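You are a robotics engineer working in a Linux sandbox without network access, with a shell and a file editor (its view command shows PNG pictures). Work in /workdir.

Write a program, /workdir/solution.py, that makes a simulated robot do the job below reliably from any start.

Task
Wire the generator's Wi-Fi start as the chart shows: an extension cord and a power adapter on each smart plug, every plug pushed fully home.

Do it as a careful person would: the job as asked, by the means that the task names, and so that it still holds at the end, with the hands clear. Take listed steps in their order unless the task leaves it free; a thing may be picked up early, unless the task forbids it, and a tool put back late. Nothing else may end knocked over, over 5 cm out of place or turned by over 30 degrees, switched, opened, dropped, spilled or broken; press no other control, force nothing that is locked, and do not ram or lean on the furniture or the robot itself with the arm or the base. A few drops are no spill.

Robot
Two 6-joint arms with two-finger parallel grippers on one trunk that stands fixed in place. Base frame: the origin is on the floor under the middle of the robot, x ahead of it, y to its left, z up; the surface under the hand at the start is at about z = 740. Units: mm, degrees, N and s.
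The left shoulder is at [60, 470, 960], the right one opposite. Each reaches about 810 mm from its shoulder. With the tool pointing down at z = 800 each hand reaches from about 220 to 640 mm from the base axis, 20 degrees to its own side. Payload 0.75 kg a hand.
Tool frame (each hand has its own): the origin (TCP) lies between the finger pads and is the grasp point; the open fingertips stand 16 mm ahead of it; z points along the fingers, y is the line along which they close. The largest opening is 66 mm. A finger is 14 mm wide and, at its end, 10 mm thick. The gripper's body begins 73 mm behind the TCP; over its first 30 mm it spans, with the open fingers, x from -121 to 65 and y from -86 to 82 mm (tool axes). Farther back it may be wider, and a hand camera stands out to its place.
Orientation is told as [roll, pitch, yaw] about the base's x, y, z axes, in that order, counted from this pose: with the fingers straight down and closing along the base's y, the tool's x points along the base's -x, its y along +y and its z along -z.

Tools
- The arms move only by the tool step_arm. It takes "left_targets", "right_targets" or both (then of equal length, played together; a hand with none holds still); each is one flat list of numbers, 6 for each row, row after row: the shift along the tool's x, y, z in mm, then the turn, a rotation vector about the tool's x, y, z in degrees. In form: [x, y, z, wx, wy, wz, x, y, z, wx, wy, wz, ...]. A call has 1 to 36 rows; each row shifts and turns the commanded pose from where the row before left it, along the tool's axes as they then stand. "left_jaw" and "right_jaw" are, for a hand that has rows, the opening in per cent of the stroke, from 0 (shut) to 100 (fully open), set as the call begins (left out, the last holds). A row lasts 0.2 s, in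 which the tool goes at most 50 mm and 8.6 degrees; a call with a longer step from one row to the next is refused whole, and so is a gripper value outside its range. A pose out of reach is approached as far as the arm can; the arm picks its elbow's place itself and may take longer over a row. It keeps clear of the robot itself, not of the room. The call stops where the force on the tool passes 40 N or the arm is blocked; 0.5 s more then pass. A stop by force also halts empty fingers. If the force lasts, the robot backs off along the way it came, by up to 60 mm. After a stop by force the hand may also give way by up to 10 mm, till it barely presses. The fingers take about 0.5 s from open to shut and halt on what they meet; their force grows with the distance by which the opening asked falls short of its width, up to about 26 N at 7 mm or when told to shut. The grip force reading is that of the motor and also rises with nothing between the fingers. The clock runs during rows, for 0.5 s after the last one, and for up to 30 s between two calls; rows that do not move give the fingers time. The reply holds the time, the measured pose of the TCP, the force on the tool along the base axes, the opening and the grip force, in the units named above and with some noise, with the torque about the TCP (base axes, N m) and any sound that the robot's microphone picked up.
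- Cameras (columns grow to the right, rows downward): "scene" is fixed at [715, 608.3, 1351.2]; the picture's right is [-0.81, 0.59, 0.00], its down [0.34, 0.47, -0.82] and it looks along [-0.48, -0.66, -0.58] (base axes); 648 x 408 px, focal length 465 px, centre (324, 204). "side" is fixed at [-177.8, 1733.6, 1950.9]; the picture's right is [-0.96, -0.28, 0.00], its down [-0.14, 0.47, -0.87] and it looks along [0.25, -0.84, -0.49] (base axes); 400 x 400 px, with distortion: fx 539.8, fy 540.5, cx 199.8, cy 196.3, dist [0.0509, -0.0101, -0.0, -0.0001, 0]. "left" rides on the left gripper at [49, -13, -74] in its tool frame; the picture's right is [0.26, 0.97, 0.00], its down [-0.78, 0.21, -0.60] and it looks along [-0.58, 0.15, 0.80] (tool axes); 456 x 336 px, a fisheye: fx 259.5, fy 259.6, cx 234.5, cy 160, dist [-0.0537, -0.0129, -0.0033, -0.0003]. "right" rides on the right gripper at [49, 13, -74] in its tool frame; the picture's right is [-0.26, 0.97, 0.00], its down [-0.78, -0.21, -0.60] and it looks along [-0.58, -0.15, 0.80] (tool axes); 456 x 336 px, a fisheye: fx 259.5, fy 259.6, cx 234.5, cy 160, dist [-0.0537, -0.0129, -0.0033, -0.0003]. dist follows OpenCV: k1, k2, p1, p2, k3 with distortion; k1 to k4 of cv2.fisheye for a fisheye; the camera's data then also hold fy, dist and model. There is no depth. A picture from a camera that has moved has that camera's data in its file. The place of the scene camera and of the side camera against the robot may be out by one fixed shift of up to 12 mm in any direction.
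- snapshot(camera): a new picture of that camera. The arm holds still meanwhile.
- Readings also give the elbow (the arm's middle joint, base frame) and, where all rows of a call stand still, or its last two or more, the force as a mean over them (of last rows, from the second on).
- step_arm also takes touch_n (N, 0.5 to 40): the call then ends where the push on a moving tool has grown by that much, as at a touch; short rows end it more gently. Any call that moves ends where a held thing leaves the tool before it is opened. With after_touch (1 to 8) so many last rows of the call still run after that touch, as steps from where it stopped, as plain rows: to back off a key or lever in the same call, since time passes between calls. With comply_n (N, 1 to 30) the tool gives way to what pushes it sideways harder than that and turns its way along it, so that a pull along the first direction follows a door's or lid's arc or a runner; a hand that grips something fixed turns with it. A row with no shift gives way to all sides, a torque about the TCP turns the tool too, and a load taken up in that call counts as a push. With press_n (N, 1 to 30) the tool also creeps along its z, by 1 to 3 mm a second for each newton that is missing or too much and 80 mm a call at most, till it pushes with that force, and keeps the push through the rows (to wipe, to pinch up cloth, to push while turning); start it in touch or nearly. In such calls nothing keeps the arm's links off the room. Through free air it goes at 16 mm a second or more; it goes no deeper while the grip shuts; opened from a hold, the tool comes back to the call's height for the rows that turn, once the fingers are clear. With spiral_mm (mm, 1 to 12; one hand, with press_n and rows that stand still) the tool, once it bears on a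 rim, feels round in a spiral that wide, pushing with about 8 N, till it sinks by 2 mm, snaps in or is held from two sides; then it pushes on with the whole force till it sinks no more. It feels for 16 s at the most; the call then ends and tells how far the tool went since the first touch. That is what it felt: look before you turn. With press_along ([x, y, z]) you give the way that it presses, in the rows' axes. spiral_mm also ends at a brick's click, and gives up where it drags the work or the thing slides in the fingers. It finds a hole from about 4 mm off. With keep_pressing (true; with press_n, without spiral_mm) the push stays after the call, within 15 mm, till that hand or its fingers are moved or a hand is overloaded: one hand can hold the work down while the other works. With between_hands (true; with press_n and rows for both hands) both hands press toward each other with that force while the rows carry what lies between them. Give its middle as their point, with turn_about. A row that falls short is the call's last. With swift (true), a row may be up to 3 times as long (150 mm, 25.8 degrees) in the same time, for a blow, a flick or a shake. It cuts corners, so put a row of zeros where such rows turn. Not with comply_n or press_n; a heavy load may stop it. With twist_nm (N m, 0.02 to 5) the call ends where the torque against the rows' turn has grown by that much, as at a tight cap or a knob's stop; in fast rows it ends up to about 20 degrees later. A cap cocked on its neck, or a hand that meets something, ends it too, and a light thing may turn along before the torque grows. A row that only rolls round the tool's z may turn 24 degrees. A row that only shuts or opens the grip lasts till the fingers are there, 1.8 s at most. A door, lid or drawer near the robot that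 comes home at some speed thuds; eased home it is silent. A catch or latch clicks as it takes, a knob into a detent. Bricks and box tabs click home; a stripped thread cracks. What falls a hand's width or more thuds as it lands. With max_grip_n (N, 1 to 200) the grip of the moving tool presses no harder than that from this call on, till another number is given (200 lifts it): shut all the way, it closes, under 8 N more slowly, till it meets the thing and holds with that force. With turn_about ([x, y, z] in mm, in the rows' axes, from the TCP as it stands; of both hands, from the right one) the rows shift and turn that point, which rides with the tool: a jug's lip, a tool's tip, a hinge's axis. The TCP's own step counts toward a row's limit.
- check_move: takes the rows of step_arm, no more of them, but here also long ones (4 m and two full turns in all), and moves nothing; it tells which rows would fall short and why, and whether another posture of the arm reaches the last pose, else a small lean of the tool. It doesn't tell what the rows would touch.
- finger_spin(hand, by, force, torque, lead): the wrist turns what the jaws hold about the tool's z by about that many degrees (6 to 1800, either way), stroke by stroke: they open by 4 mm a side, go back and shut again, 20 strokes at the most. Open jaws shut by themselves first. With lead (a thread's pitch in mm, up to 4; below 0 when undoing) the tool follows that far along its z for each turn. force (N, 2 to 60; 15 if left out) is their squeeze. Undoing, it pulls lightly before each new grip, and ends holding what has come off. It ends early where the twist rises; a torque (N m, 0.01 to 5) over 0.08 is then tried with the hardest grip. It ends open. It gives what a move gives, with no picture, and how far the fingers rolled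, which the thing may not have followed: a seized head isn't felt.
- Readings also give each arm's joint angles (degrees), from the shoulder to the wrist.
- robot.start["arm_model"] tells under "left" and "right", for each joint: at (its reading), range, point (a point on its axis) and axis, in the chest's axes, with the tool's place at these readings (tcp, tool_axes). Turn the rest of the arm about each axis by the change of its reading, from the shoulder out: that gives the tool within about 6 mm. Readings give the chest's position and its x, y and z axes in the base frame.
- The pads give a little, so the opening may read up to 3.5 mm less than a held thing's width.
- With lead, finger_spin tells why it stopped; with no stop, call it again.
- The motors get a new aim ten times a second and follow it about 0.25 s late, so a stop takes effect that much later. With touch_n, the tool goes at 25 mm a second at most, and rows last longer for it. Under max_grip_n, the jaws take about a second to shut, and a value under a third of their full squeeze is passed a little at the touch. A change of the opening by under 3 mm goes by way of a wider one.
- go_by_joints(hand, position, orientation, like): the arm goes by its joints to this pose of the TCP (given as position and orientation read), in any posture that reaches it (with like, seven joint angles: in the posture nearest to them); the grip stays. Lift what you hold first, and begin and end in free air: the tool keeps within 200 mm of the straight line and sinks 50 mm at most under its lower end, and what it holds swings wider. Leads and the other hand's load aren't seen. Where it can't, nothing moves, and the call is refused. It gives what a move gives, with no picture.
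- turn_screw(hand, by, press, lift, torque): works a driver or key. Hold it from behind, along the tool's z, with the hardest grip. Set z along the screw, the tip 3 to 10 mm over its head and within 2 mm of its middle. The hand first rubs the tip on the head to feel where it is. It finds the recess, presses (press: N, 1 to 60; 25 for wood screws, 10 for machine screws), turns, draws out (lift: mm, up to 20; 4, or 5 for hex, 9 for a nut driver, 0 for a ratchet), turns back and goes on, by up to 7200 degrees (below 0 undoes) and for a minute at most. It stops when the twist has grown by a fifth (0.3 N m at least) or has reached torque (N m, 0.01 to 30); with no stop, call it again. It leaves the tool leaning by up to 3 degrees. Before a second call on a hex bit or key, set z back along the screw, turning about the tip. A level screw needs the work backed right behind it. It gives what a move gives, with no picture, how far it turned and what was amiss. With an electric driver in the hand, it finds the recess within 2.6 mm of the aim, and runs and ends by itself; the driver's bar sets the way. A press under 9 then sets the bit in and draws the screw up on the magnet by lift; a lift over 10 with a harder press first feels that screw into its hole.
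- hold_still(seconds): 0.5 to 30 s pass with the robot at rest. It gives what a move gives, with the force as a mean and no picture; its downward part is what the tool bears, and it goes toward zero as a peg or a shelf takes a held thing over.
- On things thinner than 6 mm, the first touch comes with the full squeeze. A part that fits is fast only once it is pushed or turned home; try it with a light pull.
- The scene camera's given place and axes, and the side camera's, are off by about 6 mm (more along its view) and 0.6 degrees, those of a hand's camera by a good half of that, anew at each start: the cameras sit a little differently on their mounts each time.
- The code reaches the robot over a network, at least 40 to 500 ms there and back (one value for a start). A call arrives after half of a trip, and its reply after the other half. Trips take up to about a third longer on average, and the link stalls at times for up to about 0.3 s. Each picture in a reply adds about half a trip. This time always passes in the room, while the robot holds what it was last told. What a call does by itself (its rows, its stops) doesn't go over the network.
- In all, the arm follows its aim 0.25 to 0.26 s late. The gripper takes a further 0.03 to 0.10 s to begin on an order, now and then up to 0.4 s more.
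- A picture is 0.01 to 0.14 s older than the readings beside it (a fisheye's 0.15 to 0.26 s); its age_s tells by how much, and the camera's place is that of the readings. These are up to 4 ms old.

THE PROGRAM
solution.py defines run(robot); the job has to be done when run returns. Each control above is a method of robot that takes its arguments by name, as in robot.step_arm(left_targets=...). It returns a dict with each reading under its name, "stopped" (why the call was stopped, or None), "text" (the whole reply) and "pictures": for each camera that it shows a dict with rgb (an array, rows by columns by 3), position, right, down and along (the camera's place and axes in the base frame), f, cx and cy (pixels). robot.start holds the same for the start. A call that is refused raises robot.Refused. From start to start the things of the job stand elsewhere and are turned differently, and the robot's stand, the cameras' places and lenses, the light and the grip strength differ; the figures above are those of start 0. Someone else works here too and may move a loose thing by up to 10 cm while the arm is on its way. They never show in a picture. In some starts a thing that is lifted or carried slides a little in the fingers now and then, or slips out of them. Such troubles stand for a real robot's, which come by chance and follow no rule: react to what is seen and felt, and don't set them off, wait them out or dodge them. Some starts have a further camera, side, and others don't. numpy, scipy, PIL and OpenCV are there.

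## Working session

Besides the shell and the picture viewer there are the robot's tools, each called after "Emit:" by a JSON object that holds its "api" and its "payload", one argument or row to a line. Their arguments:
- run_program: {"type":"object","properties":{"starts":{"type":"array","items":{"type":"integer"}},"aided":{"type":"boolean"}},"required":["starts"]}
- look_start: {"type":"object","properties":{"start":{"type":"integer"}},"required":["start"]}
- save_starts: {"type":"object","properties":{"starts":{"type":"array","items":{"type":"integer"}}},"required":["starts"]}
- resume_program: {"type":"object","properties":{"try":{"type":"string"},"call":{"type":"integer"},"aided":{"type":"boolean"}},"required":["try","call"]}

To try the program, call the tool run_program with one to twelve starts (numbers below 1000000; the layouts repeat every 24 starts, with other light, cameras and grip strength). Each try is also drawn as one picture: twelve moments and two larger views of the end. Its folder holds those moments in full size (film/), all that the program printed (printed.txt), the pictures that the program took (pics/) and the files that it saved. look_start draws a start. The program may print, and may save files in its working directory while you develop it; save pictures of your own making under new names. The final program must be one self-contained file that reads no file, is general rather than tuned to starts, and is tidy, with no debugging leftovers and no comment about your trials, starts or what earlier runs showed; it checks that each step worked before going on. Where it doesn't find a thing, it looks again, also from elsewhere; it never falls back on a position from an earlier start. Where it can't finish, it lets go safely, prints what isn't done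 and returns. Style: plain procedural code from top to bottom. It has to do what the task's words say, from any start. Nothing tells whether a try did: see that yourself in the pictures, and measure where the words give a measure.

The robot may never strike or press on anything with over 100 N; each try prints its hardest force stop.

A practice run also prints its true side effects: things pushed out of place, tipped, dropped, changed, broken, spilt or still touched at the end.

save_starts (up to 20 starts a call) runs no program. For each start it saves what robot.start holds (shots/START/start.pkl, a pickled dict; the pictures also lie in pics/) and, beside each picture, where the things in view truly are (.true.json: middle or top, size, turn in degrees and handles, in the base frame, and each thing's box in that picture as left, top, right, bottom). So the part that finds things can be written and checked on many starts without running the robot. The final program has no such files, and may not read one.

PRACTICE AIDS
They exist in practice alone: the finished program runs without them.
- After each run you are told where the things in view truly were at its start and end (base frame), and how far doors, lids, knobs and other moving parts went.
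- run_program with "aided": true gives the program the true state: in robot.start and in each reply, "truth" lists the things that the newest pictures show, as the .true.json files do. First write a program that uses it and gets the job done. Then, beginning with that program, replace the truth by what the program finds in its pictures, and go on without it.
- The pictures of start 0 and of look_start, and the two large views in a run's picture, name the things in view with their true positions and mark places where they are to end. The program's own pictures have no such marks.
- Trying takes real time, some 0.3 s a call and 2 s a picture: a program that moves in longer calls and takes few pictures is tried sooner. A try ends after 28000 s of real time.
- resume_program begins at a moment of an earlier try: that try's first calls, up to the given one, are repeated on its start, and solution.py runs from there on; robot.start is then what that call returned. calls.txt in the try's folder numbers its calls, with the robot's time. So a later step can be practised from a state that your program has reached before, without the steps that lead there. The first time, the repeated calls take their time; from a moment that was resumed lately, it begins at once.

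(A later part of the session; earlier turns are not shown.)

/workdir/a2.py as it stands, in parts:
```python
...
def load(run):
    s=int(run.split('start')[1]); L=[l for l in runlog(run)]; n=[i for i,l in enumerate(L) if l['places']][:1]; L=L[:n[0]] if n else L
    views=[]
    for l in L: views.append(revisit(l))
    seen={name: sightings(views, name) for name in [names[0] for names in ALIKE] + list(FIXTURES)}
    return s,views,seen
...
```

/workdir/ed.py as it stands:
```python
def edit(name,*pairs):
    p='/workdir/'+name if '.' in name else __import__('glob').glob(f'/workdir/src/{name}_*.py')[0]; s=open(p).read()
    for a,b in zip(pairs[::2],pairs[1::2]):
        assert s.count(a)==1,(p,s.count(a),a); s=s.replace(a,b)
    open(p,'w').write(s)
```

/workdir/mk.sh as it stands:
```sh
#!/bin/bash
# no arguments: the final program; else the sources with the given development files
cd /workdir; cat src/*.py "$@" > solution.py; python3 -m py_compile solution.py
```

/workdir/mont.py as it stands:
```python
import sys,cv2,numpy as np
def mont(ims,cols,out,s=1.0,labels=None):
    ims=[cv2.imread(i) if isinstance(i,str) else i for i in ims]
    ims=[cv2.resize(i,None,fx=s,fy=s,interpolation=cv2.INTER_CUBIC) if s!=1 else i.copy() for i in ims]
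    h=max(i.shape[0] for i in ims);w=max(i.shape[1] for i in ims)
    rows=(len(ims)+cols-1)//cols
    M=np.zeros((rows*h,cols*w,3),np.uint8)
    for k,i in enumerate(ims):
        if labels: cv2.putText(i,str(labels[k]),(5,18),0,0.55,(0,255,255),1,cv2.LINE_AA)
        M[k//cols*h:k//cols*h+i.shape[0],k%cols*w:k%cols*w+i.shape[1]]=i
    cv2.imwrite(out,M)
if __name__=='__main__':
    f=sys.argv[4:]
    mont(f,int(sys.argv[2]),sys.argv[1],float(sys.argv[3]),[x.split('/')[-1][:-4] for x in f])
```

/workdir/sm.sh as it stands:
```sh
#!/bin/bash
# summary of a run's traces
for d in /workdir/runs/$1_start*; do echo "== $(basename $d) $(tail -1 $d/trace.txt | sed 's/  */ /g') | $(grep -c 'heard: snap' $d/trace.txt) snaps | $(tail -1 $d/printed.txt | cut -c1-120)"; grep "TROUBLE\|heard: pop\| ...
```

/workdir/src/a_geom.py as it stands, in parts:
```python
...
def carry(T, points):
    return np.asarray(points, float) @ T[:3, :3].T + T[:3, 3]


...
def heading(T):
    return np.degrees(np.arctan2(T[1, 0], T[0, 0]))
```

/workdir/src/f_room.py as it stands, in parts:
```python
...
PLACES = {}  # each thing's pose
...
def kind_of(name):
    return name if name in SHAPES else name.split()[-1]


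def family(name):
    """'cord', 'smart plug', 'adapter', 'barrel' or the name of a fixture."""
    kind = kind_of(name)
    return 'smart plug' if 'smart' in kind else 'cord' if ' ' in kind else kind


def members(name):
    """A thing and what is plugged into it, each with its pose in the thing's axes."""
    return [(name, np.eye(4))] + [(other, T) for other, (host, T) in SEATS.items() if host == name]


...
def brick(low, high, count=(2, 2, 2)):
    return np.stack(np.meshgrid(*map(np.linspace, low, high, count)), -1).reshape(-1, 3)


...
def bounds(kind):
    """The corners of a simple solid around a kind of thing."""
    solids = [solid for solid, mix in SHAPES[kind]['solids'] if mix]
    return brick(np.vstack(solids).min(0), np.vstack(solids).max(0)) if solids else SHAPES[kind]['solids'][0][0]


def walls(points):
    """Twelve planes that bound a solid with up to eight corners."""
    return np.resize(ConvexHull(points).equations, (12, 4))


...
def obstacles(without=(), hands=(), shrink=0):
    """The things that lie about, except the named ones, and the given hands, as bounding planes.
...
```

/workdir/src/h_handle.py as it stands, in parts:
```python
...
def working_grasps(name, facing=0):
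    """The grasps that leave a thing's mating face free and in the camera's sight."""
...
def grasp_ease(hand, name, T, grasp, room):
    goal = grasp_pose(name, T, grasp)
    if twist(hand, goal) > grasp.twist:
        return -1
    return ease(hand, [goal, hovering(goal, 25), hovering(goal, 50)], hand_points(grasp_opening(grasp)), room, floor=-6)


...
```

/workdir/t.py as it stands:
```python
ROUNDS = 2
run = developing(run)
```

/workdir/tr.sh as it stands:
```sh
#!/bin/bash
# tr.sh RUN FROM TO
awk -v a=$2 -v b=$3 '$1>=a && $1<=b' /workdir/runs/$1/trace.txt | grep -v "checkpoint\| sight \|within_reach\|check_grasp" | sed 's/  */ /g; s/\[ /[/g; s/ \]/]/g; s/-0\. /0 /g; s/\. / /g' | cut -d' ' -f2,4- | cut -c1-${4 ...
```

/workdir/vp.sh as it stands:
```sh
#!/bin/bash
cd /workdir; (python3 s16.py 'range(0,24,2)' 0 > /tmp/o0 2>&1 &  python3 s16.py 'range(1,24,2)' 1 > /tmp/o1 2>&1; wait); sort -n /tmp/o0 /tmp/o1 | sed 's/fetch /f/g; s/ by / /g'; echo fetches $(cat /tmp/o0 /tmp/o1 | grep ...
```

```bash
cd /workdir && cat > s39.py <<'E'
import sys; sys.argv=['',sys.argv[1],'9']
src=open('s16.py').read().replace("ims=[]\n",'''ims=[]
_w=within_reach
def within_reach(h,n,f=0):
    if n=='green plug':
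        e=lambda w:round(max(grasp_ease(h,n,PLACES[n],g,obstacles([n]+w)) for g in working_grasps(n)),2)
        print({k:(v[:2,3].round().tolist(),round(heading(v))) for k,v in PLACES.items() if 'plug' in k}, e([]), e(['green smart plug']), e(['red smart plug']))
    return _w(h,n,f)
''')
exec(src)
E
(python3 s39.py '[10,12,18]' > /tmp/q0 & python3 s39.py '[9,13,20]' > /tmp/q1; wait); cat /tmp/q0 /tmp/q1 | sed 's/np.float64//g'
```

```text
{'green plug': ([359.0, 195.0], -132), 'green smart plug': ([321.0, 97.0], 81), 'orange plug': ([593.0, 282.0], -178), 'red smart plug': ([446.0, 91.0], 90)} -0.15 1 -0.15
10 13s fetch r STOP barrel; (STOP barrel by 134); (greenS by 58); fetch r redS; fetch r STOP adapter; fetch l or plug; (or plug by 107); fetch l green plug
{'green plug': ([323.0, 134.0], -105), 'green smart plug': ([306.0, 36.0], 90), 'orange plug': ([550.0, 280.0], 180), 'red smart plug': ([415.0, 72.0], 93)} -0.29 1 -0.29
12 17s fetch r STOP barrel; (STOP barrel by 134); fetch r START adapter; (greenS by 82); fetch r STOP adapter; fetch l or plug; fetch l green plug; (green plug by 63)
{'green plug': ([367.0, 103.0], -96), 'green smart plug': ([304.0, 75.0], 90), 'orange plug': ([601.0, 234.0], -179), 'red smart plug': ([447.0, 0.0], 114)} -0.35 -0.35 1
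18 6s fetch r redS; (redS by 72); fetch l green plug; (green plug by 89)
{'green plug': ([341.0, -46.0], -98), 'green smart plug': ([308.0, -151.0], 90), 'orange plug': ([545.0, 181.0], -179), 'red smart plug': ([438.0, 125.0], 90)} 0.14 1 0.14
9 15s (greenS by 79); fetch r redS; (redS by 93); fetch r STOP adapter; fetch l or socket; (or socket by 86); (redS by 80); fetch l redS; (redS by 140); fetch l green plug; (green plug by 74)
{'green plug': ([348.0, 103.0], -124), 'green smart plug': ([309.0, 7.0], 78), 'orange plug': ([599.0, 284.0], -179), 'red smart plug': ([444.0, 98.0], 78)} -0.35 0.39 -0.35
13 18s fetch r STOP barrel; (STOP barrel by 113); (greenS by 99); fetch l redS; (redS by 166); fetch l or plug; (or plug by 184); fetch l green plug; (green plug by 72)
{'green plug': ([358.0, 163.0], -117), 'green smart plug': ([318.0, 59.0], 78), 'orange plug': ([601.0, 284.0], -179), 'red smart plug': ([430.0, 93.0], 66)} -0.31 1 -0.31
20 5s fetch r STOP barrel; (STOP barrel by 82); fetch r greenS; (greenS by 100); fetch r redS; fetch l or plug; (or plug by 144); fetch l green plug
```

```bash
cd /workdir && python3 - <<'E'
from ed import edit
edit('f',"NEAR_EDGE = 262\n","TRAIL = (-170, -3, -8), (-50, 3, -2)  # where a cord runs behind its end\nNEAR_EDGE = 262\n",
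"brick((-170, -3, -8), (-50, 3, -2))))","brick(*TRAIL)))")
edit('h','''    solids = np.array([walls(carry(T, bounds(kind_of(member)))) for member, T in members(name)])
''','''    solids = np.array([walls(carry(T, solid)) for member, T in members(name)
                       for solid in [bounds(kind_of(member))] + [brick(*TRAIL)] * (family(member) == 'cord')])
''', "solids) > 12","solids) > 8")
E
./vp.sh
```

```text
0 29s fr STOP barrel; (STOP barrel 134); fr START adapter; fl green socket; (green socket 181); meet green socket [ 48. -63.  40.]; (greenS 203); fr redS; (redS 100); fr STOP adapter; fl or socket; (or socket 134); meet or socket [-42. -90.  60.]; (redS 119)
1 11s fr STOP barrel; (STOP barrel 156); fr redS; fr STOP adapter; fr redS; (redS 170)
2 87s fr redS; (redS 144); fl or socket; (redS 79); fl or plug; (or plug 139)
3 16s fr redS; (redS 176); fr redS; (redS 84)
4 5s (greenS 56); (greenS 80); fr redS; (redS 98); (redS 56)
5 13s fr redS; (redS 104); fl redS
6 4s fr redS
7 64s fr STOP barrel; (STOP barrel 113); fr START adapter; (greenS 106); fr redS; (redS 65); (redS 82); fr or socket; (or socket 244); (redS 128); fl redS; (redS 203); fr or plug; (or plug 113); fl redS; (redS 184)
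8 5s fr STOP barrel; (STOP barrel 116); fl redS; (redS 80)
9 9s (greenS 79); fr redS; (redS 93); fr STOP adapter; fl or socket; (or socket 86); (redS 80); fl redS; (redS 140); fl green plug; (green plug 74)
10 20s fr STOP barrel; (STOP barrel 134); fr redS; fr STOP adapter; fl or plug; (or plug 107)
11 10s fr STOP barrel; (STOP barrel 152); fr greenS; (greenS 80); fr redS; (redS 86); fl or plug
12 15s fr STOP barrel; (STOP barrel 134); fr START adapter; (greenS 81); fr STOP adapter; fl or plug
13 8s fr STOP barrel; (STOP barrel 113); (greenS 99); fl redS; (redS 161); fl or plug; (or plug 103)
14 10s (greenS 189); fl redS; (redS 235); (redS 188); fr redS; (redS 160)
15 30s fr STOP barrel; (STOP barrel 134); fr STOP adapter; fl or plug; (or plug 119); fl or socket; (or socket 161); meet or socket [ -90. -155.   60.]; (redS 140); fr redS; (redS 89)
16 18s fr START barrel; (START barrel 62); fr STOP barrel; (STOP barrel 107); fl green socket; (greenS 170); fr redS; (redS 233); (redS 82); fr redS; (redS 200)
17 8s fr STOP barrel; (STOP barrel 52); (greenS 107); fl redS; (redS 87); (redS 60); (redS 82); fr redS
18 4s fr redS; (redS 72)
19 4s fr STOP barrel; (STOP barrel 114); fl redS; (redS 90)
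20 7s fr STOP barrel; (STOP barrel 82); fr greenS; (greenS 60); fr redS; fl or plug; (or plug 123)
21 46s fr redS; (redS 139); fl or socket; fl redS; fr redS; (redS 107); fr or plug; (or plug 72); fl or plug; (or plug 59); fr redS; (redS 100)
22 4s fr STOP barrel; (STOP barrel 99); fr redS
23 17s fr STOP barrel; (STOP barrel 84); (greenS 50); fl green socket; (green socket 134); (greenS 87); fl or plug; (or plug 170); fr redS; (redS 88); fl or socket; (or socket 61)
fetches 84 old 76
```

```bash
cd /workdir && ./mk.sh hook.py t.py && rm -rf old/src_036 && cp -r src old/src_036
```

```text
(no output)
```

Emit:
{"api": "run_program", "payload": {
  "starts": [48,49,50,51,52,53,54,56,57]
}}

```text
start 48: the program ran to its end; ended at 1220 s after 608 calls; force stops 0; side effects: none; picture: runs/036_start48/film.png
truly, at the start (base frame, mm): short orange extension cord middle [344.0, 224.0, 749.0]; short orange cord socket middle [392.0, 80.0, 750.0], turned -149.0 degrees; short orange cord plug middle [452.0, 105.0, 751.0], turned -149.0 degrees; short green extension cord middle [305.0, 222.0, 748.0]; short green cord socket middle [265.0, 74.0, 750.0], turned 175.0 degrees; short green cord plug middle [314.0, 63.0, 753.0], turned 172.0 degrees; adapter lead middle [453.0, -323.0, 743.0]; power adapter middle [432.0, -165.0, 755.0], turned 17.0 degrees; barrel plug middle [493.0, -144.0, 746.0], turned 17.0 degrees; adapter lead middle [246.0, -427.0, 742.0]; power adapter middle [286.0, -256.0, 755.0], turned -24.0 degrees; barrel plug middle [345.0, -279.0, 746.0], turned -24.0 degrees; green taped smart plug middle [419.0, -11.0, 755.0], turned 168.0 degrees; red taped smart plug middle [520.0, -49.0, 755.0], turned -172.0 degrees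; wiring chart middle [710.0, -22.0, 873.0], turned -95.0 degrees
truly, at the end (base frame, mm): short orange extension cord middle [494.0, 275.0, 798.0]; short orange cord socket middle [443.0, 94.0, 756.0], turned 173.0 degrees; short orange cord plug middle [549.0, 231.0, 797.0], turned 90.0 degrees; short green extension cord middle [492.0, 275.0, 807.0]; short green cord socket middle [349.0, 168.0, 755.0], turned 146.0 degrees; short green cord plug middle [548.0, 169.0, 796.0], turned 90.0 degrees; adapter lead middle [433.0, -244.0, 761.0]; power adapter middle [433.0, 15.0, 755.0], turned -7.0 degrees; barrel plug middle [550.0, -289.0, 792.0], turned 60.0 degrees; adapter lead middle [382.0, -180.0, 759.0]; power adapter middle [305.0, 103.0, 755.0], turned -34.0 degrees; barrel plug middle [550.0, -351.0, 791.0], turned 59.0 degrees; green taped smart plug middle [324.0, 141.0, 755.0], turned 146.0 degrees; red taped smart plug middle [433.0, 58.0, 756.0], turned 173.0 degrees
Everything is plugged in.

start 49: the program ran to its end; ended at 863 s after 461 calls; force stops 0; side effects: none; picture: runs/036_start49/film.png
truly, at the start (base frame, mm): short orange extension cord middle [447.0, 188.0, 744.0]; short orange cord socket middle [376.0, 50.0, 750.0], turned 171.0 degrees; short orange cord plug middle [434.0, 32.0, 750.0], turned 171.0 degrees; short green extension cord middle [376.0, 365.0, 745.0]; short green cord socket middle [342.0, 216.0, 750.0], turned 178.0 degrees; short green cord plug middle [401.0, 206.0, 750.0], turned 178.0 degrees; adapter lead middle [625.0, -274.0, 753.0]; power adapter middle [480.0, -191.0, 755.0], turned 36.0 degrees; barrel plug middle [530.0, -151.0, 746.0], turned 36.0 degrees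; adapter lead middle [437.0, -318.0, 743.0]; power adapter middle [337.0, -174.0, 755.0], turned 24.0 degrees; barrel plug middle [394.0, -146.0, 746.0], turned 24.0 degrees; green taped smart plug middle [442.0, -55.0, 755.0], turned 176.0 degrees; red taped smart plug middle [529.0, -1.0, 755.0], turned 177.0 degrees
truly, at the end (base frame, mm): short orange extension cord middle [525.0, 321.0, 795.0]; short orange cord socket middle [483.0, 135.0, 754.0], turned -179.0 degrees; short orange cord plug middle [598.0, 282.0, 798.0], turned 91.0 degrees; short green extension cord middle [535.0, 309.0, 822.0]; short green cord socket middle [404.0, 188.0, 756.0], turned 138.0 degrees; short green cord plug middle [598.0, 219.0, 796.0], turned 91.0 degrees; adapter lead middle [548.0, -211.0, 761.0]; power adapter middle [485.0, 56.0, 755.0], turned 1.0 degrees; barrel plug middle [600.0, -239.0, 792.0], turned 121.0 degrees; adapter lead middle [431.0, -144.0, 759.0]; power adapter middle [351.0, 129.0, 755.0], turned -42.0 degrees; barrel plug middle [600.0, -301.0, 792.0], turned 76.0 degrees; green taped smart plug middle [375.0, 164.0, 756.0], turned 138.0 degrees; red taped smart plug middle [478.0, 98.0, 756.0], turned -178.0 degrees
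Everything is plugged in.

start 50: the program ran to its end; ended at 1466 s after 627 calls; force stops 0; side effects: none; picture: runs/036_start50/film.png
truly, at the start (base frame, mm): short orange extension cord middle [518.0, 210.0, 744.0]; short orange cord socket middle [453.0, 93.0, 750.0], turned 140.0 degrees; short orange cord plug middle [494.0, 49.0, 750.0], turned 140.0 degrees; short green extension cord middle [289.0, 232.0, 745.0]; short green cord socket middle [294.0, 80.0, 750.0], turned -167.0 degrees; short green cord plug middle [355.0, 86.0, 750.0], turned -167.0 degrees; adapter lead middle [451.0, -388.0, 743.0]; power adapter middle [461.0, -213.0, 755.0], turned -14.0 degrees; barrel plug middle [524.0, -226.0, 746.0], turned -14.0 degrees; adapter lead middle [315.0, -476.0, 743.0]; power adapter middle [320.0, -301.0, 755.0], turned -12.0 degrees; barrel plug middle [383.0, -312.0, 746.0], turned -12.0 degrees; green taped smart plug middle [410.0, -43.0, 755.0], turned -164.0 degrees; red taped smart plug middle [530.0, -61.0, 755.0], turned -170.0 degrees; wiring chart middle [747.0, -88.0, 873.0], turned -75.0 degrees
truly, at the end (base frame, mm): short orange extension cord middle [553.0, 305.0, 790.0]; short orange cord socket middle [519.0, 148.0, 756.0], turned 156.0 degrees; short orange cord plug middle [598.0, 231.0, 796.0], turned 91.0 degrees; short green extension cord middle [537.0, 261.0, 825.0]; short green cord socket middle [441.0, 125.0, 757.0], turned 150.0 degrees; short green cord plug middle [597.0, 170.0, 797.0], turned 90.0 degrees; adapter lead middle [527.0, -215.0, 768.0]; power adapter middle [487.0, 75.0, 755.0], turned -24.0 degrees; barrel plug middle [600.0, -289.0, 791.0], turned 75.0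 degrees; adapter lead middle [472.0, -229.0, 758.0]; power adapter middle [401.0, 57.0, 755.0], turned -30.0 degrees; barrel plug middle [600.0, -351.0, 792.0], turned 134.0 degrees; green taped smart plug middle [418.0, 96.0, 756.0], turned 150.0 degrees; red taped smart plug middle [499.0, 116.0, 755.0], turned 156.0 degrees
Trouble: the orange plug does not enter the outlet.
Everything is plugged in.

start 51: the program ran to its end; ended at 1027 s after 520 calls; force stops 0; side effects: none; picture: runs/036_start51/film.png
truly, at the start (base frame, mm): short orange extension cord middle [503.0, 201.0, 744.0]; short orange cord socket middle [441.0, 64.0, 750.0], turned 163.0 degrees; short orange cord plug middle [496.0, 39.0, 750.0], turned 163.0 degrees; short green extension cord middle [376.0, 342.0, 745.0]; short green cord socket middle [337.0, 194.0, 750.0], turned 176.0 degrees; short green cord plug middle [396.0, 183.0, 750.0], turned 176.0 degrees; adapter lead middle [472.0, -279.0, 743.0]; power adapter middle [460.0, -97.0, 755.0], turned -28.0 degrees; barrel plug middle [517.0, -126.0, 746.0], turned -28.0 degrees; adapter lead middle [408.0, -450.0, 743.0]; power adapter middle [369.0, -279.0, 755.0], turned 2.0 degrees; barrel plug middle [433.0, -274.0, 746.0], turned 2.0 degrees; green taped smart plug middle [375.0, -9.0, 755.0], turned 176.0 degrees; red taped smart plug middle [577.0, 0.0, 755.0], turned -159.0 degrees
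truly, at the end (base frame, mm): short orange extension cord middle [554.0, 358.0, 800.0]; short orange cord socket middle [505.0, 195.0, 755.0], turned 169.0 degrees; short orange cord plug middle [598.0, 281.0, 797.0], turned 91.0 degrees; short green extension cord middle [563.0, 318.0, 824.0]; short green cord socket middle [452.0, 196.0, 757.0], turned 142.0 degrees; short green cord plug middle [597.0, 220.0, 797.0], turned 90.0 degrees; adapter lead middle [528.0, -171.0, 766.0]; power adapter middle [490.0, 118.0, 756.0], turned -11.0 degrees; barrel plug middle [600.0, -239.0, 792.0], turned 74.0 degrees; adapter lead middle [467.0, -157.0, 757.0]; power adapter middle [404.0, 133.0, 755.0], turned -38.0 degrees; barrel plug middle [600.0, -301.0, 791.0], turned 73.0 degrees; green taped smart plug middle [426.0, 169.0, 756.0], turned 142.0 degrees; red taped smart plug middle [493.0, 160.0, 755.0], turned 169.0 degrees
Trouble: the green plug does not enter the outlet.
Everything is plugged in.

start 52: the program ran to its end; ended at 1022 s after 459 calls; force stops 0; side effects: none; picture: runs/036_start52/film.png
truly, at the start (base frame, mm): short orange extension cord middle [486.0, 248.0, 745.0]; short orange cord socket middle [427.0, 107.0, 750.0], turned 168.0 degrees; short orange cord plug middle [484.0, 88.0, 750.0], turned 168.0 degrees; short green extension cord middle [372.0, 265.0, 745.0]; short green cord socket middle [295.0, 133.0, 750.0], turned 161.0 degrees; short green cord plug middle [350.0, 106.0, 750.0], turned 161.0 degrees; adapter lead middle [466.0, -328.0, 743.0]; power adapter middle [453.0, -147.0, 755.0], turned -33.0 degrees; barrel plug middle [508.0, -180.0, 746.0], turned -33.0 degrees; adapter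 lead middle [275.0, -413.0, 737.0]; power adapter middle [313.0, -242.0, 755.0], turned -24.0 degrees; barrel plug middle [373.0, -265.0, 746.0], turned -24.0 degrees; green taped smart plug middle [405.0, -54.0, 755.0], turned -175.0 degrees; red taped smart plug middle [567.0, -45.0, 755.0], turned 180.0 degrees
truly, at the end (base frame, mm): short orange extension cord middle [526.0, 289.0, 811.0]; short orange cord socket middle [471.0, 118.0, 756.0], turned 169.0 degrees; short orange cord plug middle [598.0, 231.0, 797.0], turned 91.0 degrees; short green extension cord middle [516.0, 251.0, 824.0]; short green cord socket middle [413.0, 109.0, 756.0], turned 152.0 degrees; short green cord plug middle [597.0, 170.0, 798.0], turned 90.0 degrees; adapter lead middle [494.0, -233.0, 763.0]; power adapter middle [455.0, 40.0, 755.0], turned -11.0 degrees; barrel plug middle [600.0, -289.0, 792.0], turned 76.0 degrees; adapter lead middle [445.0, -241.0, 756.0]; power adapter middle [375.0, 39.0, 755.0], turned -28.0 degrees; barrel plug middle [600.0, -351.0, 791.0], turned 134.0 degrees; green taped smart plug middle [391.0, 79.0, 756.0], turned 152.0 degrees; red taped smart plug middle [458.0, 82.0, 756.0], turned 169.0 degrees
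Everything is plugged in.

start 53: the program ran to its end; ended at 828 s after 423 calls; force stops 0; side effects: none; picture: runs/036_start53/film.png
truly, at the start (base frame, mm): short orange extension cord middle [433.0, 245.0, 745.0]; short orange cord socket middle [423.0, 92.0, 750.0], turned -172.0 degrees; short orange cord plug middle [484.0, 92.0, 750.0], turned -173.0 degrees; short green extension cord middle [293.0, 256.0, 745.0]; short green cord socket middle [302.0, 104.0, 750.0], turned -165.0 degrees; short green cord plug middle [362.0, 112.0, 750.0], turned -165.0 degrees; adapter lead middle [451.0, -361.0, 743.0]; power adapter middle [467.0, -187.0, 755.0], turned -16.0 degrees; barrel plug middle [529.0, -202.0, 746.0], turned -16.0 degrees; adapter lead middle [390.0, -423.0, 743.0]; power adapter middle [340.0, -254.0, 755.0], turned 6.0 degrees; barrel plug middle [403.0, -247.0, 746.0], turned 2.0 degrees; green taped smart plug middle [420.0, -17.0, 755.0], turned 172.0 degrees; red taped smart plug middle [564.0, -44.0, 755.0], turned 164.0 degrees
truly, at the end (base frame, mm): short orange extension cord middle [518.0, 281.0, 808.0]; short orange cord socket middle [464.0, 104.0, 756.0], turned 168.0 degrees; short orange cord plug middle [597.0, 231.0, 797.0], turned 90.0 degrees; short green extension cord middle [501.0, 242.0, 824.0]; short green cord socket middle [377.0, 106.0, 755.0], turned 144.0 degrees; short green cord plug middle [598.0, 169.0, 798.0], turned 91.0 degrees; adapter lead middle [492.0, -247.0, 762.0]; power adapter middle [448.0, 27.0, 755.0], turned -12.0 degrees; barrel plug middle [600.0, -289.0, 792.0], turned 74.0 degrees; adapter lead middle [427.0, -228.0, 757.0]; power adapter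 middle [330.0, 42.0, 756.0], turned -36.0 degrees; barrel plug middle [600.0, -351.0, 792.0], turned 134.0 degrees; green taped smart plug middle [351.0, 79.0, 756.0], turned 144.0 degrees; red taped smart plug middle [452.0, 69.0, 755.0], turned 168.0 degrees
Everything is plugged in.

start 54: the program ran to its end; ended at 807 s after 431 calls; force stops 0; side effects: none; picture: runs/036_start54/film.png
truly, at the start (base frame, mm): short orange extension cord middle [429.0, 220.0, 745.0]; short orange cord socket middle [427.0, 68.0, 750.0], turned -169.0 degrees; short orange cord plug middle [488.0, 71.0, 750.0], turned -169.0 degrees; short green extension cord middle [293.0, 257.0, 745.0]; short green cord socket middle [295.0, 104.0, 750.0], turned -168.0 degrees; short green cord plug middle [355.0, 109.0, 750.0], turned -168.0 degrees; adapter lead middle [461.0, -324.0, 743.0]; power adapter middle [486.0, -149.0, 755.0], turned -19.0 degrees; barrel plug middle [547.0, -168.0, 746.0], turned -19.0 degrees; adapter lead middle [441.0, -419.0, 744.0]; power adapter middle [337.0, -279.0, 755.0], turned 26.0 degrees; barrel plug middle [391.0, -247.0, 746.0], turned 23.0 degrees; green taped smart plug middle [376.0, -52.0, 755.0], turned 179.0 degrees; red taped smart plug middle [504.0, -49.0, 755.0], turned -152.0 degrees
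truly, at the end (base frame, mm): short orange extension cord middle [514.0, 274.0, 805.0]; short orange cord socket middle [467.0, 92.0, 755.0], turned 171.0 degrees; short orange cord plug middle [598.0, 232.0, 797.0], turned 91.0 degrees; short green extension cord middle [521.0, 255.0, 829.0]; short green cord socket middle [410.0, 120.0, 758.0], turned 147.0 degrees; short green cord plug middle [597.0, 170.0, 797.0], turned 90.0 degrees; adapter lead middle [511.0, -256.0, 768.0]; power adapter middle [455.0, 14.0, 756.0], turned -9.0 degrees; barrel plug middle [600.0, -289.0, 792.0], turned 75.0 degrees; adapter lead middle [452.0, -228.0, 757.0]; power adapter middle [366.0, 53.0, 755.0], turned -33.0 degrees; barrel plug middle [600.0, -351.0, 791.0], turned 132.0 degrees; green taped smart plug middle [385.0, 91.0, 756.0], turned 147.0 degrees; red taped smart plug middle [456.0, 56.0, 755.0], turned 171.0 degrees
Everything is plugged in.

start 56: the program ran to its end; ended at 1015 s after 496 calls; force stops 0; side effects: none; picture: runs/036_start56/film.png
truly, at the start (base frame, mm): short orange extension cord middle [484.0, 265.0, 745.0]; short orange cord socket middle [483.0, 112.0, 750.0], turned -169.0 degrees; short orange cord plug middle [543.0, 116.0, 750.0], turned -169.0 degrees; short green extension cord middle [271.0, 313.0, 744.0]; short green cord socket middle [330.0, 172.0, 750.0], turned -146.0 degrees; short green cord plug middle [384.0, 199.0, 750.0], turned -146.0 degrees; adapter lead middle [511.0, -272.0, 743.0]; power adapter middle [548.0, -108.0, 755.0], turned -16.0 degrees; barrel plug middle [610.0, -124.0, 746.0], turned -16.0 degrees; adapter lead middle [329.0, -429.0, 743.0]; power adapter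 middle [311.0, -255.0, 755.0], turned -5.0 degrees; barrel plug middle [375.0, -257.0, 746.0], turned -5.0 degrees; green taped smart plug middle [482.0, 33.0, 755.0], turned -178.0 degrees; red taped smart plug middle [580.0, -6.0, 755.0], turned 164.0 degrees
truly, at the end (base frame, mm): short orange extension cord middle [550.0, 348.0, 808.0]; short orange cord socket middle [519.0, 178.0, 756.0], turned 175.0 degrees; short orange cord plug middle [598.0, 281.0, 797.0], turned 90.0 degrees; short green extension cord middle [533.0, 302.0, 819.0]; short green cord socket middle [422.0, 163.0, 756.0], turned 147.0 degrees; short green cord plug middle [598.0, 219.0, 797.0], turned 90.0 degrees; adapter lead middle [522.0, -182.0, 761.0]; power adapter middle [513.0, 100.0, 756.0], turned -5.0 degrees; barrel plug middle [600.0, -239.0, 792.0], turned 74.0 degrees; adapter lead middle [435.0, -179.0, 757.0]; power adapter middle [379.0, 97.0, 755.0], turned -33.0 degrees; barrel plug middle [600.0, -301.0, 791.0], turned 75.0 degrees; green taped smart plug middle [397.0, 135.0, 756.0], turned 147.0 degrees; red taped smart plug middle [511.0, 142.0, 756.0], turned 175.0 degrees
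Everything is plugged in.

start 57: the program ran to its end; ended at 1366 s after 583 calls; force stops 0; side effects: none; picture: runs/036_start57/film.png
truly, at the start (base frame, mm): short orange extension cord middle [329.0, 220.0, 744.0]; short orange cord socket middle [374.0, 74.0, 750.0], turned -152.0 degrees; short orange cord plug middle [430.0, 96.0, 750.0], turned -152.0 degrees; short green extension cord middle [332.0, 131.0, 755.0]; short green cord socket middle [286.0, -11.0, 750.0], turned 172.0 degrees; short green cord plug middle [344.0, -28.0, 750.0], turned 172.0 degrees; adapter lead middle [489.0, -323.0, 743.0]; power adapter middle [523.0, -179.0, 755.0], turned 6.0 degrees; barrel plug middle [587.0, -170.0, 746.0], turned 6.0 degrees; adapter lead middle [263.0, -470.0, 743.0]; power adapter middle [311.0, -302.0, 755.0], turned -27.0 degrees; barrel plug middle [369.0, -328.0, 746.0], turned -27.0 degrees; green taped smart plug middle [362.0, -116.0, 755.0], turned 167.0 degrees; red taped smart plug middle [500.0, -97.0, 755.0], turned 178.0 degrees
truly, at the end (base frame, mm): short orange extension cord middle [525.0, 53.0, 790.0]; short orange cord socket middle [576.0, -153.0, 756.0], turned -164.0 degrees; short orange cord plug middle [549.0, 180.0, 797.0], turned 90.0 degrees; short green extension cord middle [406.0, 21.0, 750.0]; short green cord socket middle [357.0, -144.0, 756.0], turned 172.0 degrees; short green cord plug middle [554.0, 40.0, 757.0], turned -32.0 degrees; adapter lead middle [480.0, -329.0, 760.0]; power adapter middle [598.0, -229.0, 755.0], turned 16.0 degrees; barrel plug middle [550.0, -339.0, 791.0], turned 59.0 degrees; adapter lead middle [418.0, -440.0, 758.0]; power adapter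 middle [346.0, -223.0, 755.0], turned -8.0 degrees; barrel plug middle [550.0, -401.0, 791.0], turned 135.0 degrees; green taped smart plug middle [347.0, -180.0, 755.0], turned 172.0 degrees; red taped smart plug middle [581.0, -190.0, 755.0], turned -164.0 degrees
Trouble: the red smart plug is nowhere to be seen.
Trouble: the green plug has come out of the outlet.
Not plugged in: green plug.
```

```bash
cd /workdir; ./sm.sh 036; ./tr.sh 036_start57 0 2000 170 | grep -v "fit m\|run_up\|pair\|  r p\| l p\|let_go" | awk '/plug_into_box orange/{f=1} f' | head -150
```

```text
== 036_start48  608 1220 end: real 1858 s, cpu 116 s, mem 247 | 8 snaps | Everything is plugged in.
== 036_start49  461 863 end: real 1374 s, cpu 86 s, mem 249 | 8 snaps | Everything is plugged in.
== 036_start50  627 1466 end: real 2099 s, cpu 156 s, mem 248 | 8 snaps | Everything is plugged in.
510 the orange plug does not enter the outlet
== 036_start51  520 1027 end: real 1629 s, cpu 90 s, mem 247 | 8 snaps | Everything is plugged in.
473 the green plug does not enter the outlet
== 036_start52  459 1022 end: real 1593 s, cpu 84 s, mem 246 | 8 snaps | Everything is plugged in.
== 036_start53  423 828 end: real 1458 s, cpu 84 s, mem 249 | 8 snaps | Everything is plugged in.
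== 036_start54  431 806 end: real 1354 s, cpu 83 s, mem 241 | 8 snaps | Everything is plugged in.
== 036_start56  496 1014 end: real 1579 s, cpu 84 s, mem 242 | 8 snaps | Everything is plugged in.
== 036_start57  583 1366 end: real 1968 s, cpu 99 s, mem 246 | 7 snaps | Not plugged in: green plug.
437 the red smart plug is nowhere to be seen
531 the green plug has shifted in the fingers
578 the green plug has come out of the outlet
362 plug_into_box orange plug outlet STOP
362 park right
363 uncover left orange plug
363 pick left orange plug
363 find left orange plug
363 glance left orange plug [474.1 53.4 750.5] 0 200
365 take left orange plug G((-14, 0) f0 s4 t32) True
371 before shutting: miss (base) [-1.7 -0.2 -0.1] F [-4.2 3.7 4.5]
373 opening 26.0
374 pads [-16.3 -0.1 1.1] lean 32
376 insert left outlet [0 31 0.]/180
377 pads [-16.3 0 1.4] lean 32
379 tips [-6.5 4.4 2.4] ang [0.8 0.1 0.5]
379 enter left outlet [0 31 0.]/180 [551 153 778.]/-0
381 tips [-0.3 1.9 3.5] ang [0.3 -0.7 0.4]
383 tips [-1.1 0.1 0.8] ang [0.3 -0.1 0.2]
385 tips [3.1 0.2 -0.2] ang [0.2 0.2 0.4]
385 push left outlet [0 31 0.]/180 [551 153 779.]/-0 30
393 TEXT ['heard: snap']
396 plug_into_box green plug outlet START
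396 park right
396 uncover left green plug
396 find left red smart plug
396 glance left red smart plug [430.1 -31.2 755.5] 0 200
398 glance left red smart plug [430.1 -31.2 755.5] -50 270
400 glance left red smart plug [370.1 38.8 755.5] 0 250
402 glance left red smart plug [370.1 -101.2 755.5] 0 250
405 glance left red smart plug [500.1 -31.2 755.5] -90 250
407 glance left red smart plug [320 0 740.] 0 280
409 glance left red smart plug [320 170 740.] 0 280
411 glance left red smart plug [320 340 740.] 0 280
413 glance left red smart plug [500 0 740.] 0 280
415 glance left red smart plug [500 170 740.] 0 280
417 glance left red smart plug [500 340 740.] 0 280
419 park left
420 glance right red smart plug [320 0 740.] 0 280
422 park right
423 park left
423 glance right red smart plug [320 -170 740.] 0 280
425 park right
426 park left
426 glance right red smart plug [320 -340 740.] 0 280
428 park right
428 park left
428 glance right red smart plug [500 0 740.] 0 280
430 park right
431 park left
431 glance right red smart plug [500 -170 740.] 0 280
433 park right
434 park left
434 glance right red smart plug [500 -340 740.] 0 280
436 park right
437 TROUBLE the red smart plug is nowhere to be seen
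437 recover
438 park right
438 park left
438 pick left green plug
438 find left green plug
438 glance left green plug [352.7 -54.8 750.5] 0 200
440 take left green plug G((-14, 0) f0 s0 t29) True
448 before shutting: miss (base) [1.8 0.2 1.1] F [-2.1 3.1 0.7]
450 opening 25.4
451 pads [-13.6 0 1.5] lean 29
453 insert left outlet [0 -31 0.]/180
454 pads [-13.6 0 1.5] lean 29
456 tips [-11.8 2.6 0.1] ang [-0.5 0.5 0.3]
456 enter left outlet [0 -31 0.]/180 [552 153 778.]/-1
458 tips [-7.8 2.2 -0.2] ang [-0.1 0.5 0.4]
460 tips [-0.4 -0.6 2.] ang [-0.1 -0.1 -0.5]
462 tips [-0.4 -0.3 1.8] ang [0.2 -0.3 -0.5]
464 tips [-0.4 1.6 1.4] ang [0.1 0 0.1]
466 tips [-0.5 0.5 3.] ang [0.4 -0.2 -0.1]
468 tips [-1 0.3 1.8] ang [0.3 -0.1 -0.2]
470 tips [-2.1 0.8 1.] ang [0.2 0 0.2]
472 tips [-0.3 1.6 0.1] ang [-0.1 0.4 0.5]
475 tips [-1.5 -1 1.] ang [0 -0.2 -0.]
477 tips [2.3 -0.1 0.1] ang [0 0.2 0.4]
477 push left outlet [0 -31 0.]/180 [552 153 779.]/-1 30
487 tips [8.3 -0.6 -1.] ang [-0.7 0.1 0.5]
487 push left outlet [0 -31 0.]/180 [552 152 779.]/-1 42
500 tips [8.9 -0.9 -0.2] ang [-0.5 -0.4 -0.1]
500 push left outlet [0 -31 0.]/180 [551 152 779.]/-1 48
512 push left outlet [0 -31 0.]/180 [551 152 779.]/-1 48
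525 tips [9.8 0.1 2.6] ang [-0.2 -0.8 0.3]
527 check_plug green plug
527 park right
529 before shutting: miss (base) [-0.3 -3.4 -14.6] F [-3.9 3.8 2.4]
531 TROUBLE the green plug has shifted in the fingers
531 push left outlet [0 -31 0.]/180 [552 152 784.]/-1 30
540 tips [11 -0.9 -0.7] ang [-1 -0.5 -2.6]
540 push left outlet [0 -31 0.]/180 [551 152 781.]/-2 42
549 tips [11 -0.5 -1.3] ang [-0.8 -0.2 -1.]
549 push left outlet [0 -31 0.]/180 [551 153 782.]/-3 48
561 tips [11 -0.4 -1.7] ang [-0.6 0.7 -0.2]
561 push left outlet [0 -31 0.]/180 [551 153 782.]/-3 48
573 tips [11.1 -0.4 -1.9] ang [-0.7 0.4 0.]
575 check_plug green plug
575 park right
577 before shutting: miss (base) [0.9 -5 -11.9] F [-6 3.2 5.8]
578 TROUBLE the green plug has come out of the outlet
578 recover
579 park right
581 park left
582 recover
583 park right
583 park left
583 end: real 1968 s, cpu 99 s, mem 246
```

View /workdir/runs/036_start57/film.png

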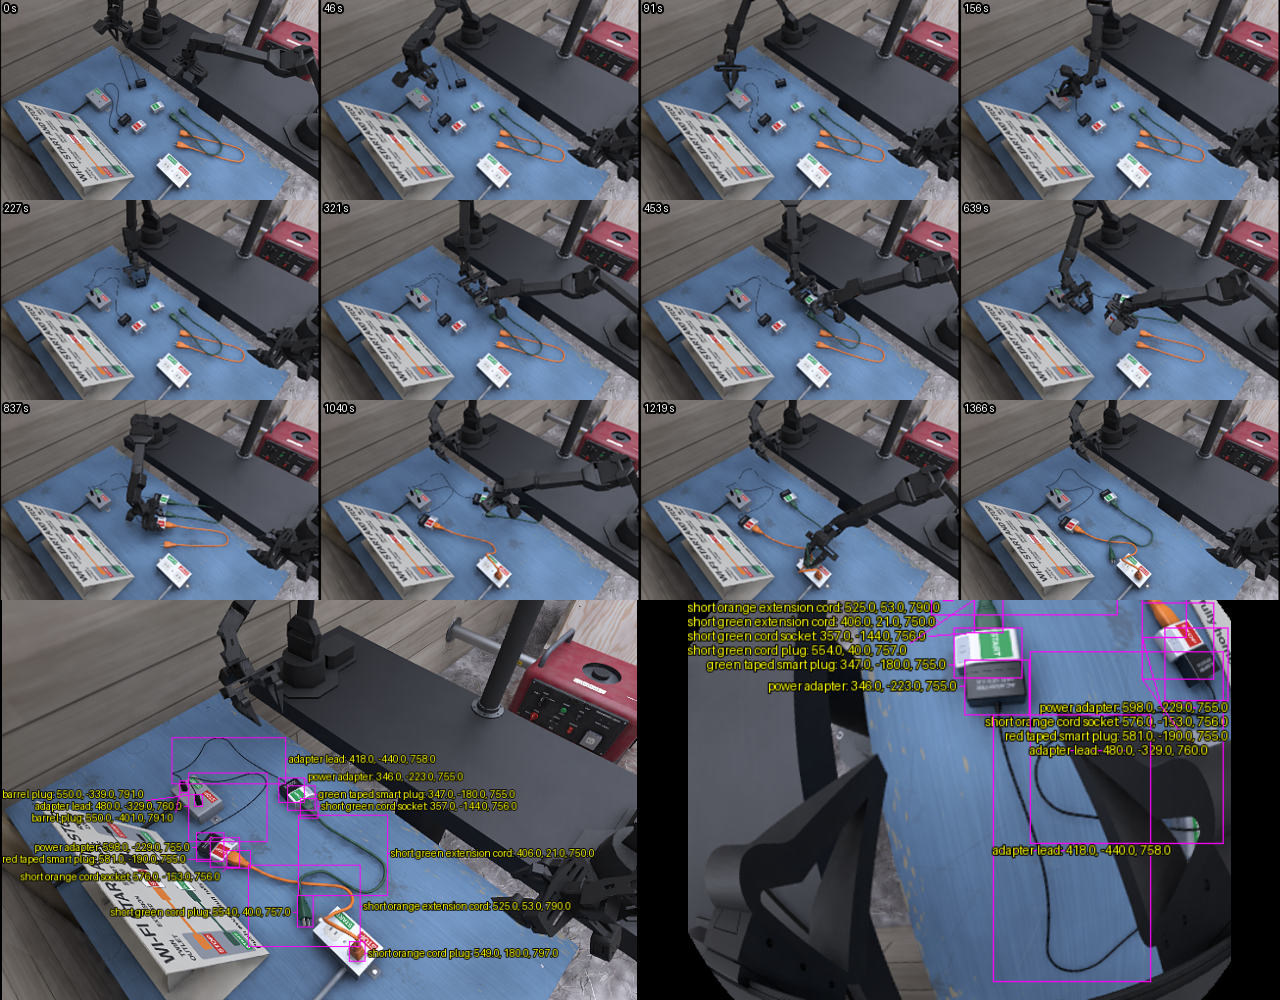

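```bash
cd /workdir && cat show.py; python3 - <<'E'
import pickle
L=pickle.load(open('runs/036_start57/log.pkl','rb'))['log']
print([(l['call'],l['tag'][:5]) for l in L if l['call']>370])
E
python3 show.py 036_start57 '[385,456,477,487,531,540]' 1.4 '(0,0,456,336)' nodots
```

```text
import sys,pickle,glob,cv2,numpy as np
from mont import mont
# show.py RUN calls|tags [scale] [cols] [crop x0 y0 x1 y1]
d=glob.glob('/workdir/runs/'+sys.argv[1])[0]; L=pickle.load(open(d+'/log.pkl','rb'))['log']
sel=eval(sys.argv[2]); s=float(sys.argv[3]) if len(sys.argv)>3 else 1.
box=eval(sys.argv[4]) if len(sys.argv)>4 else (0,0,456,336); dots=len(sys.argv)<6
ims=[];lab=[]
F={h:sorted(glob.glob(f'{d}/pics/*_{h}.png'),key=lambda f:int(f.split('/')[-1].split('_')[0]))[L[0]['tag']!='begin' and glob.glob(f'{d}/pics/000_{h}.png')!=[]:] for h in ('left','right')}
for l in L:
    f=[F[l['hand']].pop(0)] if F[l['hand']] else []
    if l['call'] in sel or l['tag'] in sel:
        if not f: continue
        im=(255*(cv2.imread(f[0])/255)**.8).astype('uint8'); im=cv2.resize(im,None,fx=s,fy=s,interpolation=cv2.INTER_CUBIC)
        for P,good in l['dots']*dots:
            for p,g in zip(P,good): cv2.circle(im,tuple(np.round(((p+.5)*s-.5)*16).astype(int)),10 if s<2 else 14,(0,255,255) if g else (255,0,255),-1,cv2.LINE_AA,4)
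        x0,y0,x1,y1=[int(v*s) for v in box]; ims.append(im[y0:y1,x0:x1].copy()); lab.append(f"{l['call']} {l['hand'][0]} {l['tag']}")
mont(ims,min(len(ims),int(1850/ims[0].shape[1])),'/workdir/v/a.png',1,lab)
[(374, 'check'), (377, 'check'), (379, 'measu'), (381, 'measu'), (383, 'measu'), (385, 'measu'), (398, 'look_'), (400, 'look_'), (402, 'look_'), (405, 'look_'), (407, 'look_'), (409, 'look_'), (411, 'look_'), (413, 'look_'), (415, 'look_'), (417, 'look_'), (419, 'look_'), (422, 'look_'), (425, 'look_'), (428, 'look_'), (430, 'look_'), (433, 'look_'), (436, 'look_'), (440, 'look_'), (443, 'sight'), (445, 'sight'), (447, 'sight'), (451, 'check'), (454, 'check'), (456, 'measu'), (458, 'measu'), (460, 'measu'), (462, 'measu'), (464, 'measu'), (466, 'measu'), (468, 'measu'), (470, 'measu'), (472, 'measu'), (475, 'measu'), (477, 'measu'), (487, 'measu'), (500, 'measu'), (512, 'measu'), (525, 'measu'), (531, 'check'), (540, 'measu'), (549, 'measu'), (561, 'measu'), (573, 'measu')]
```

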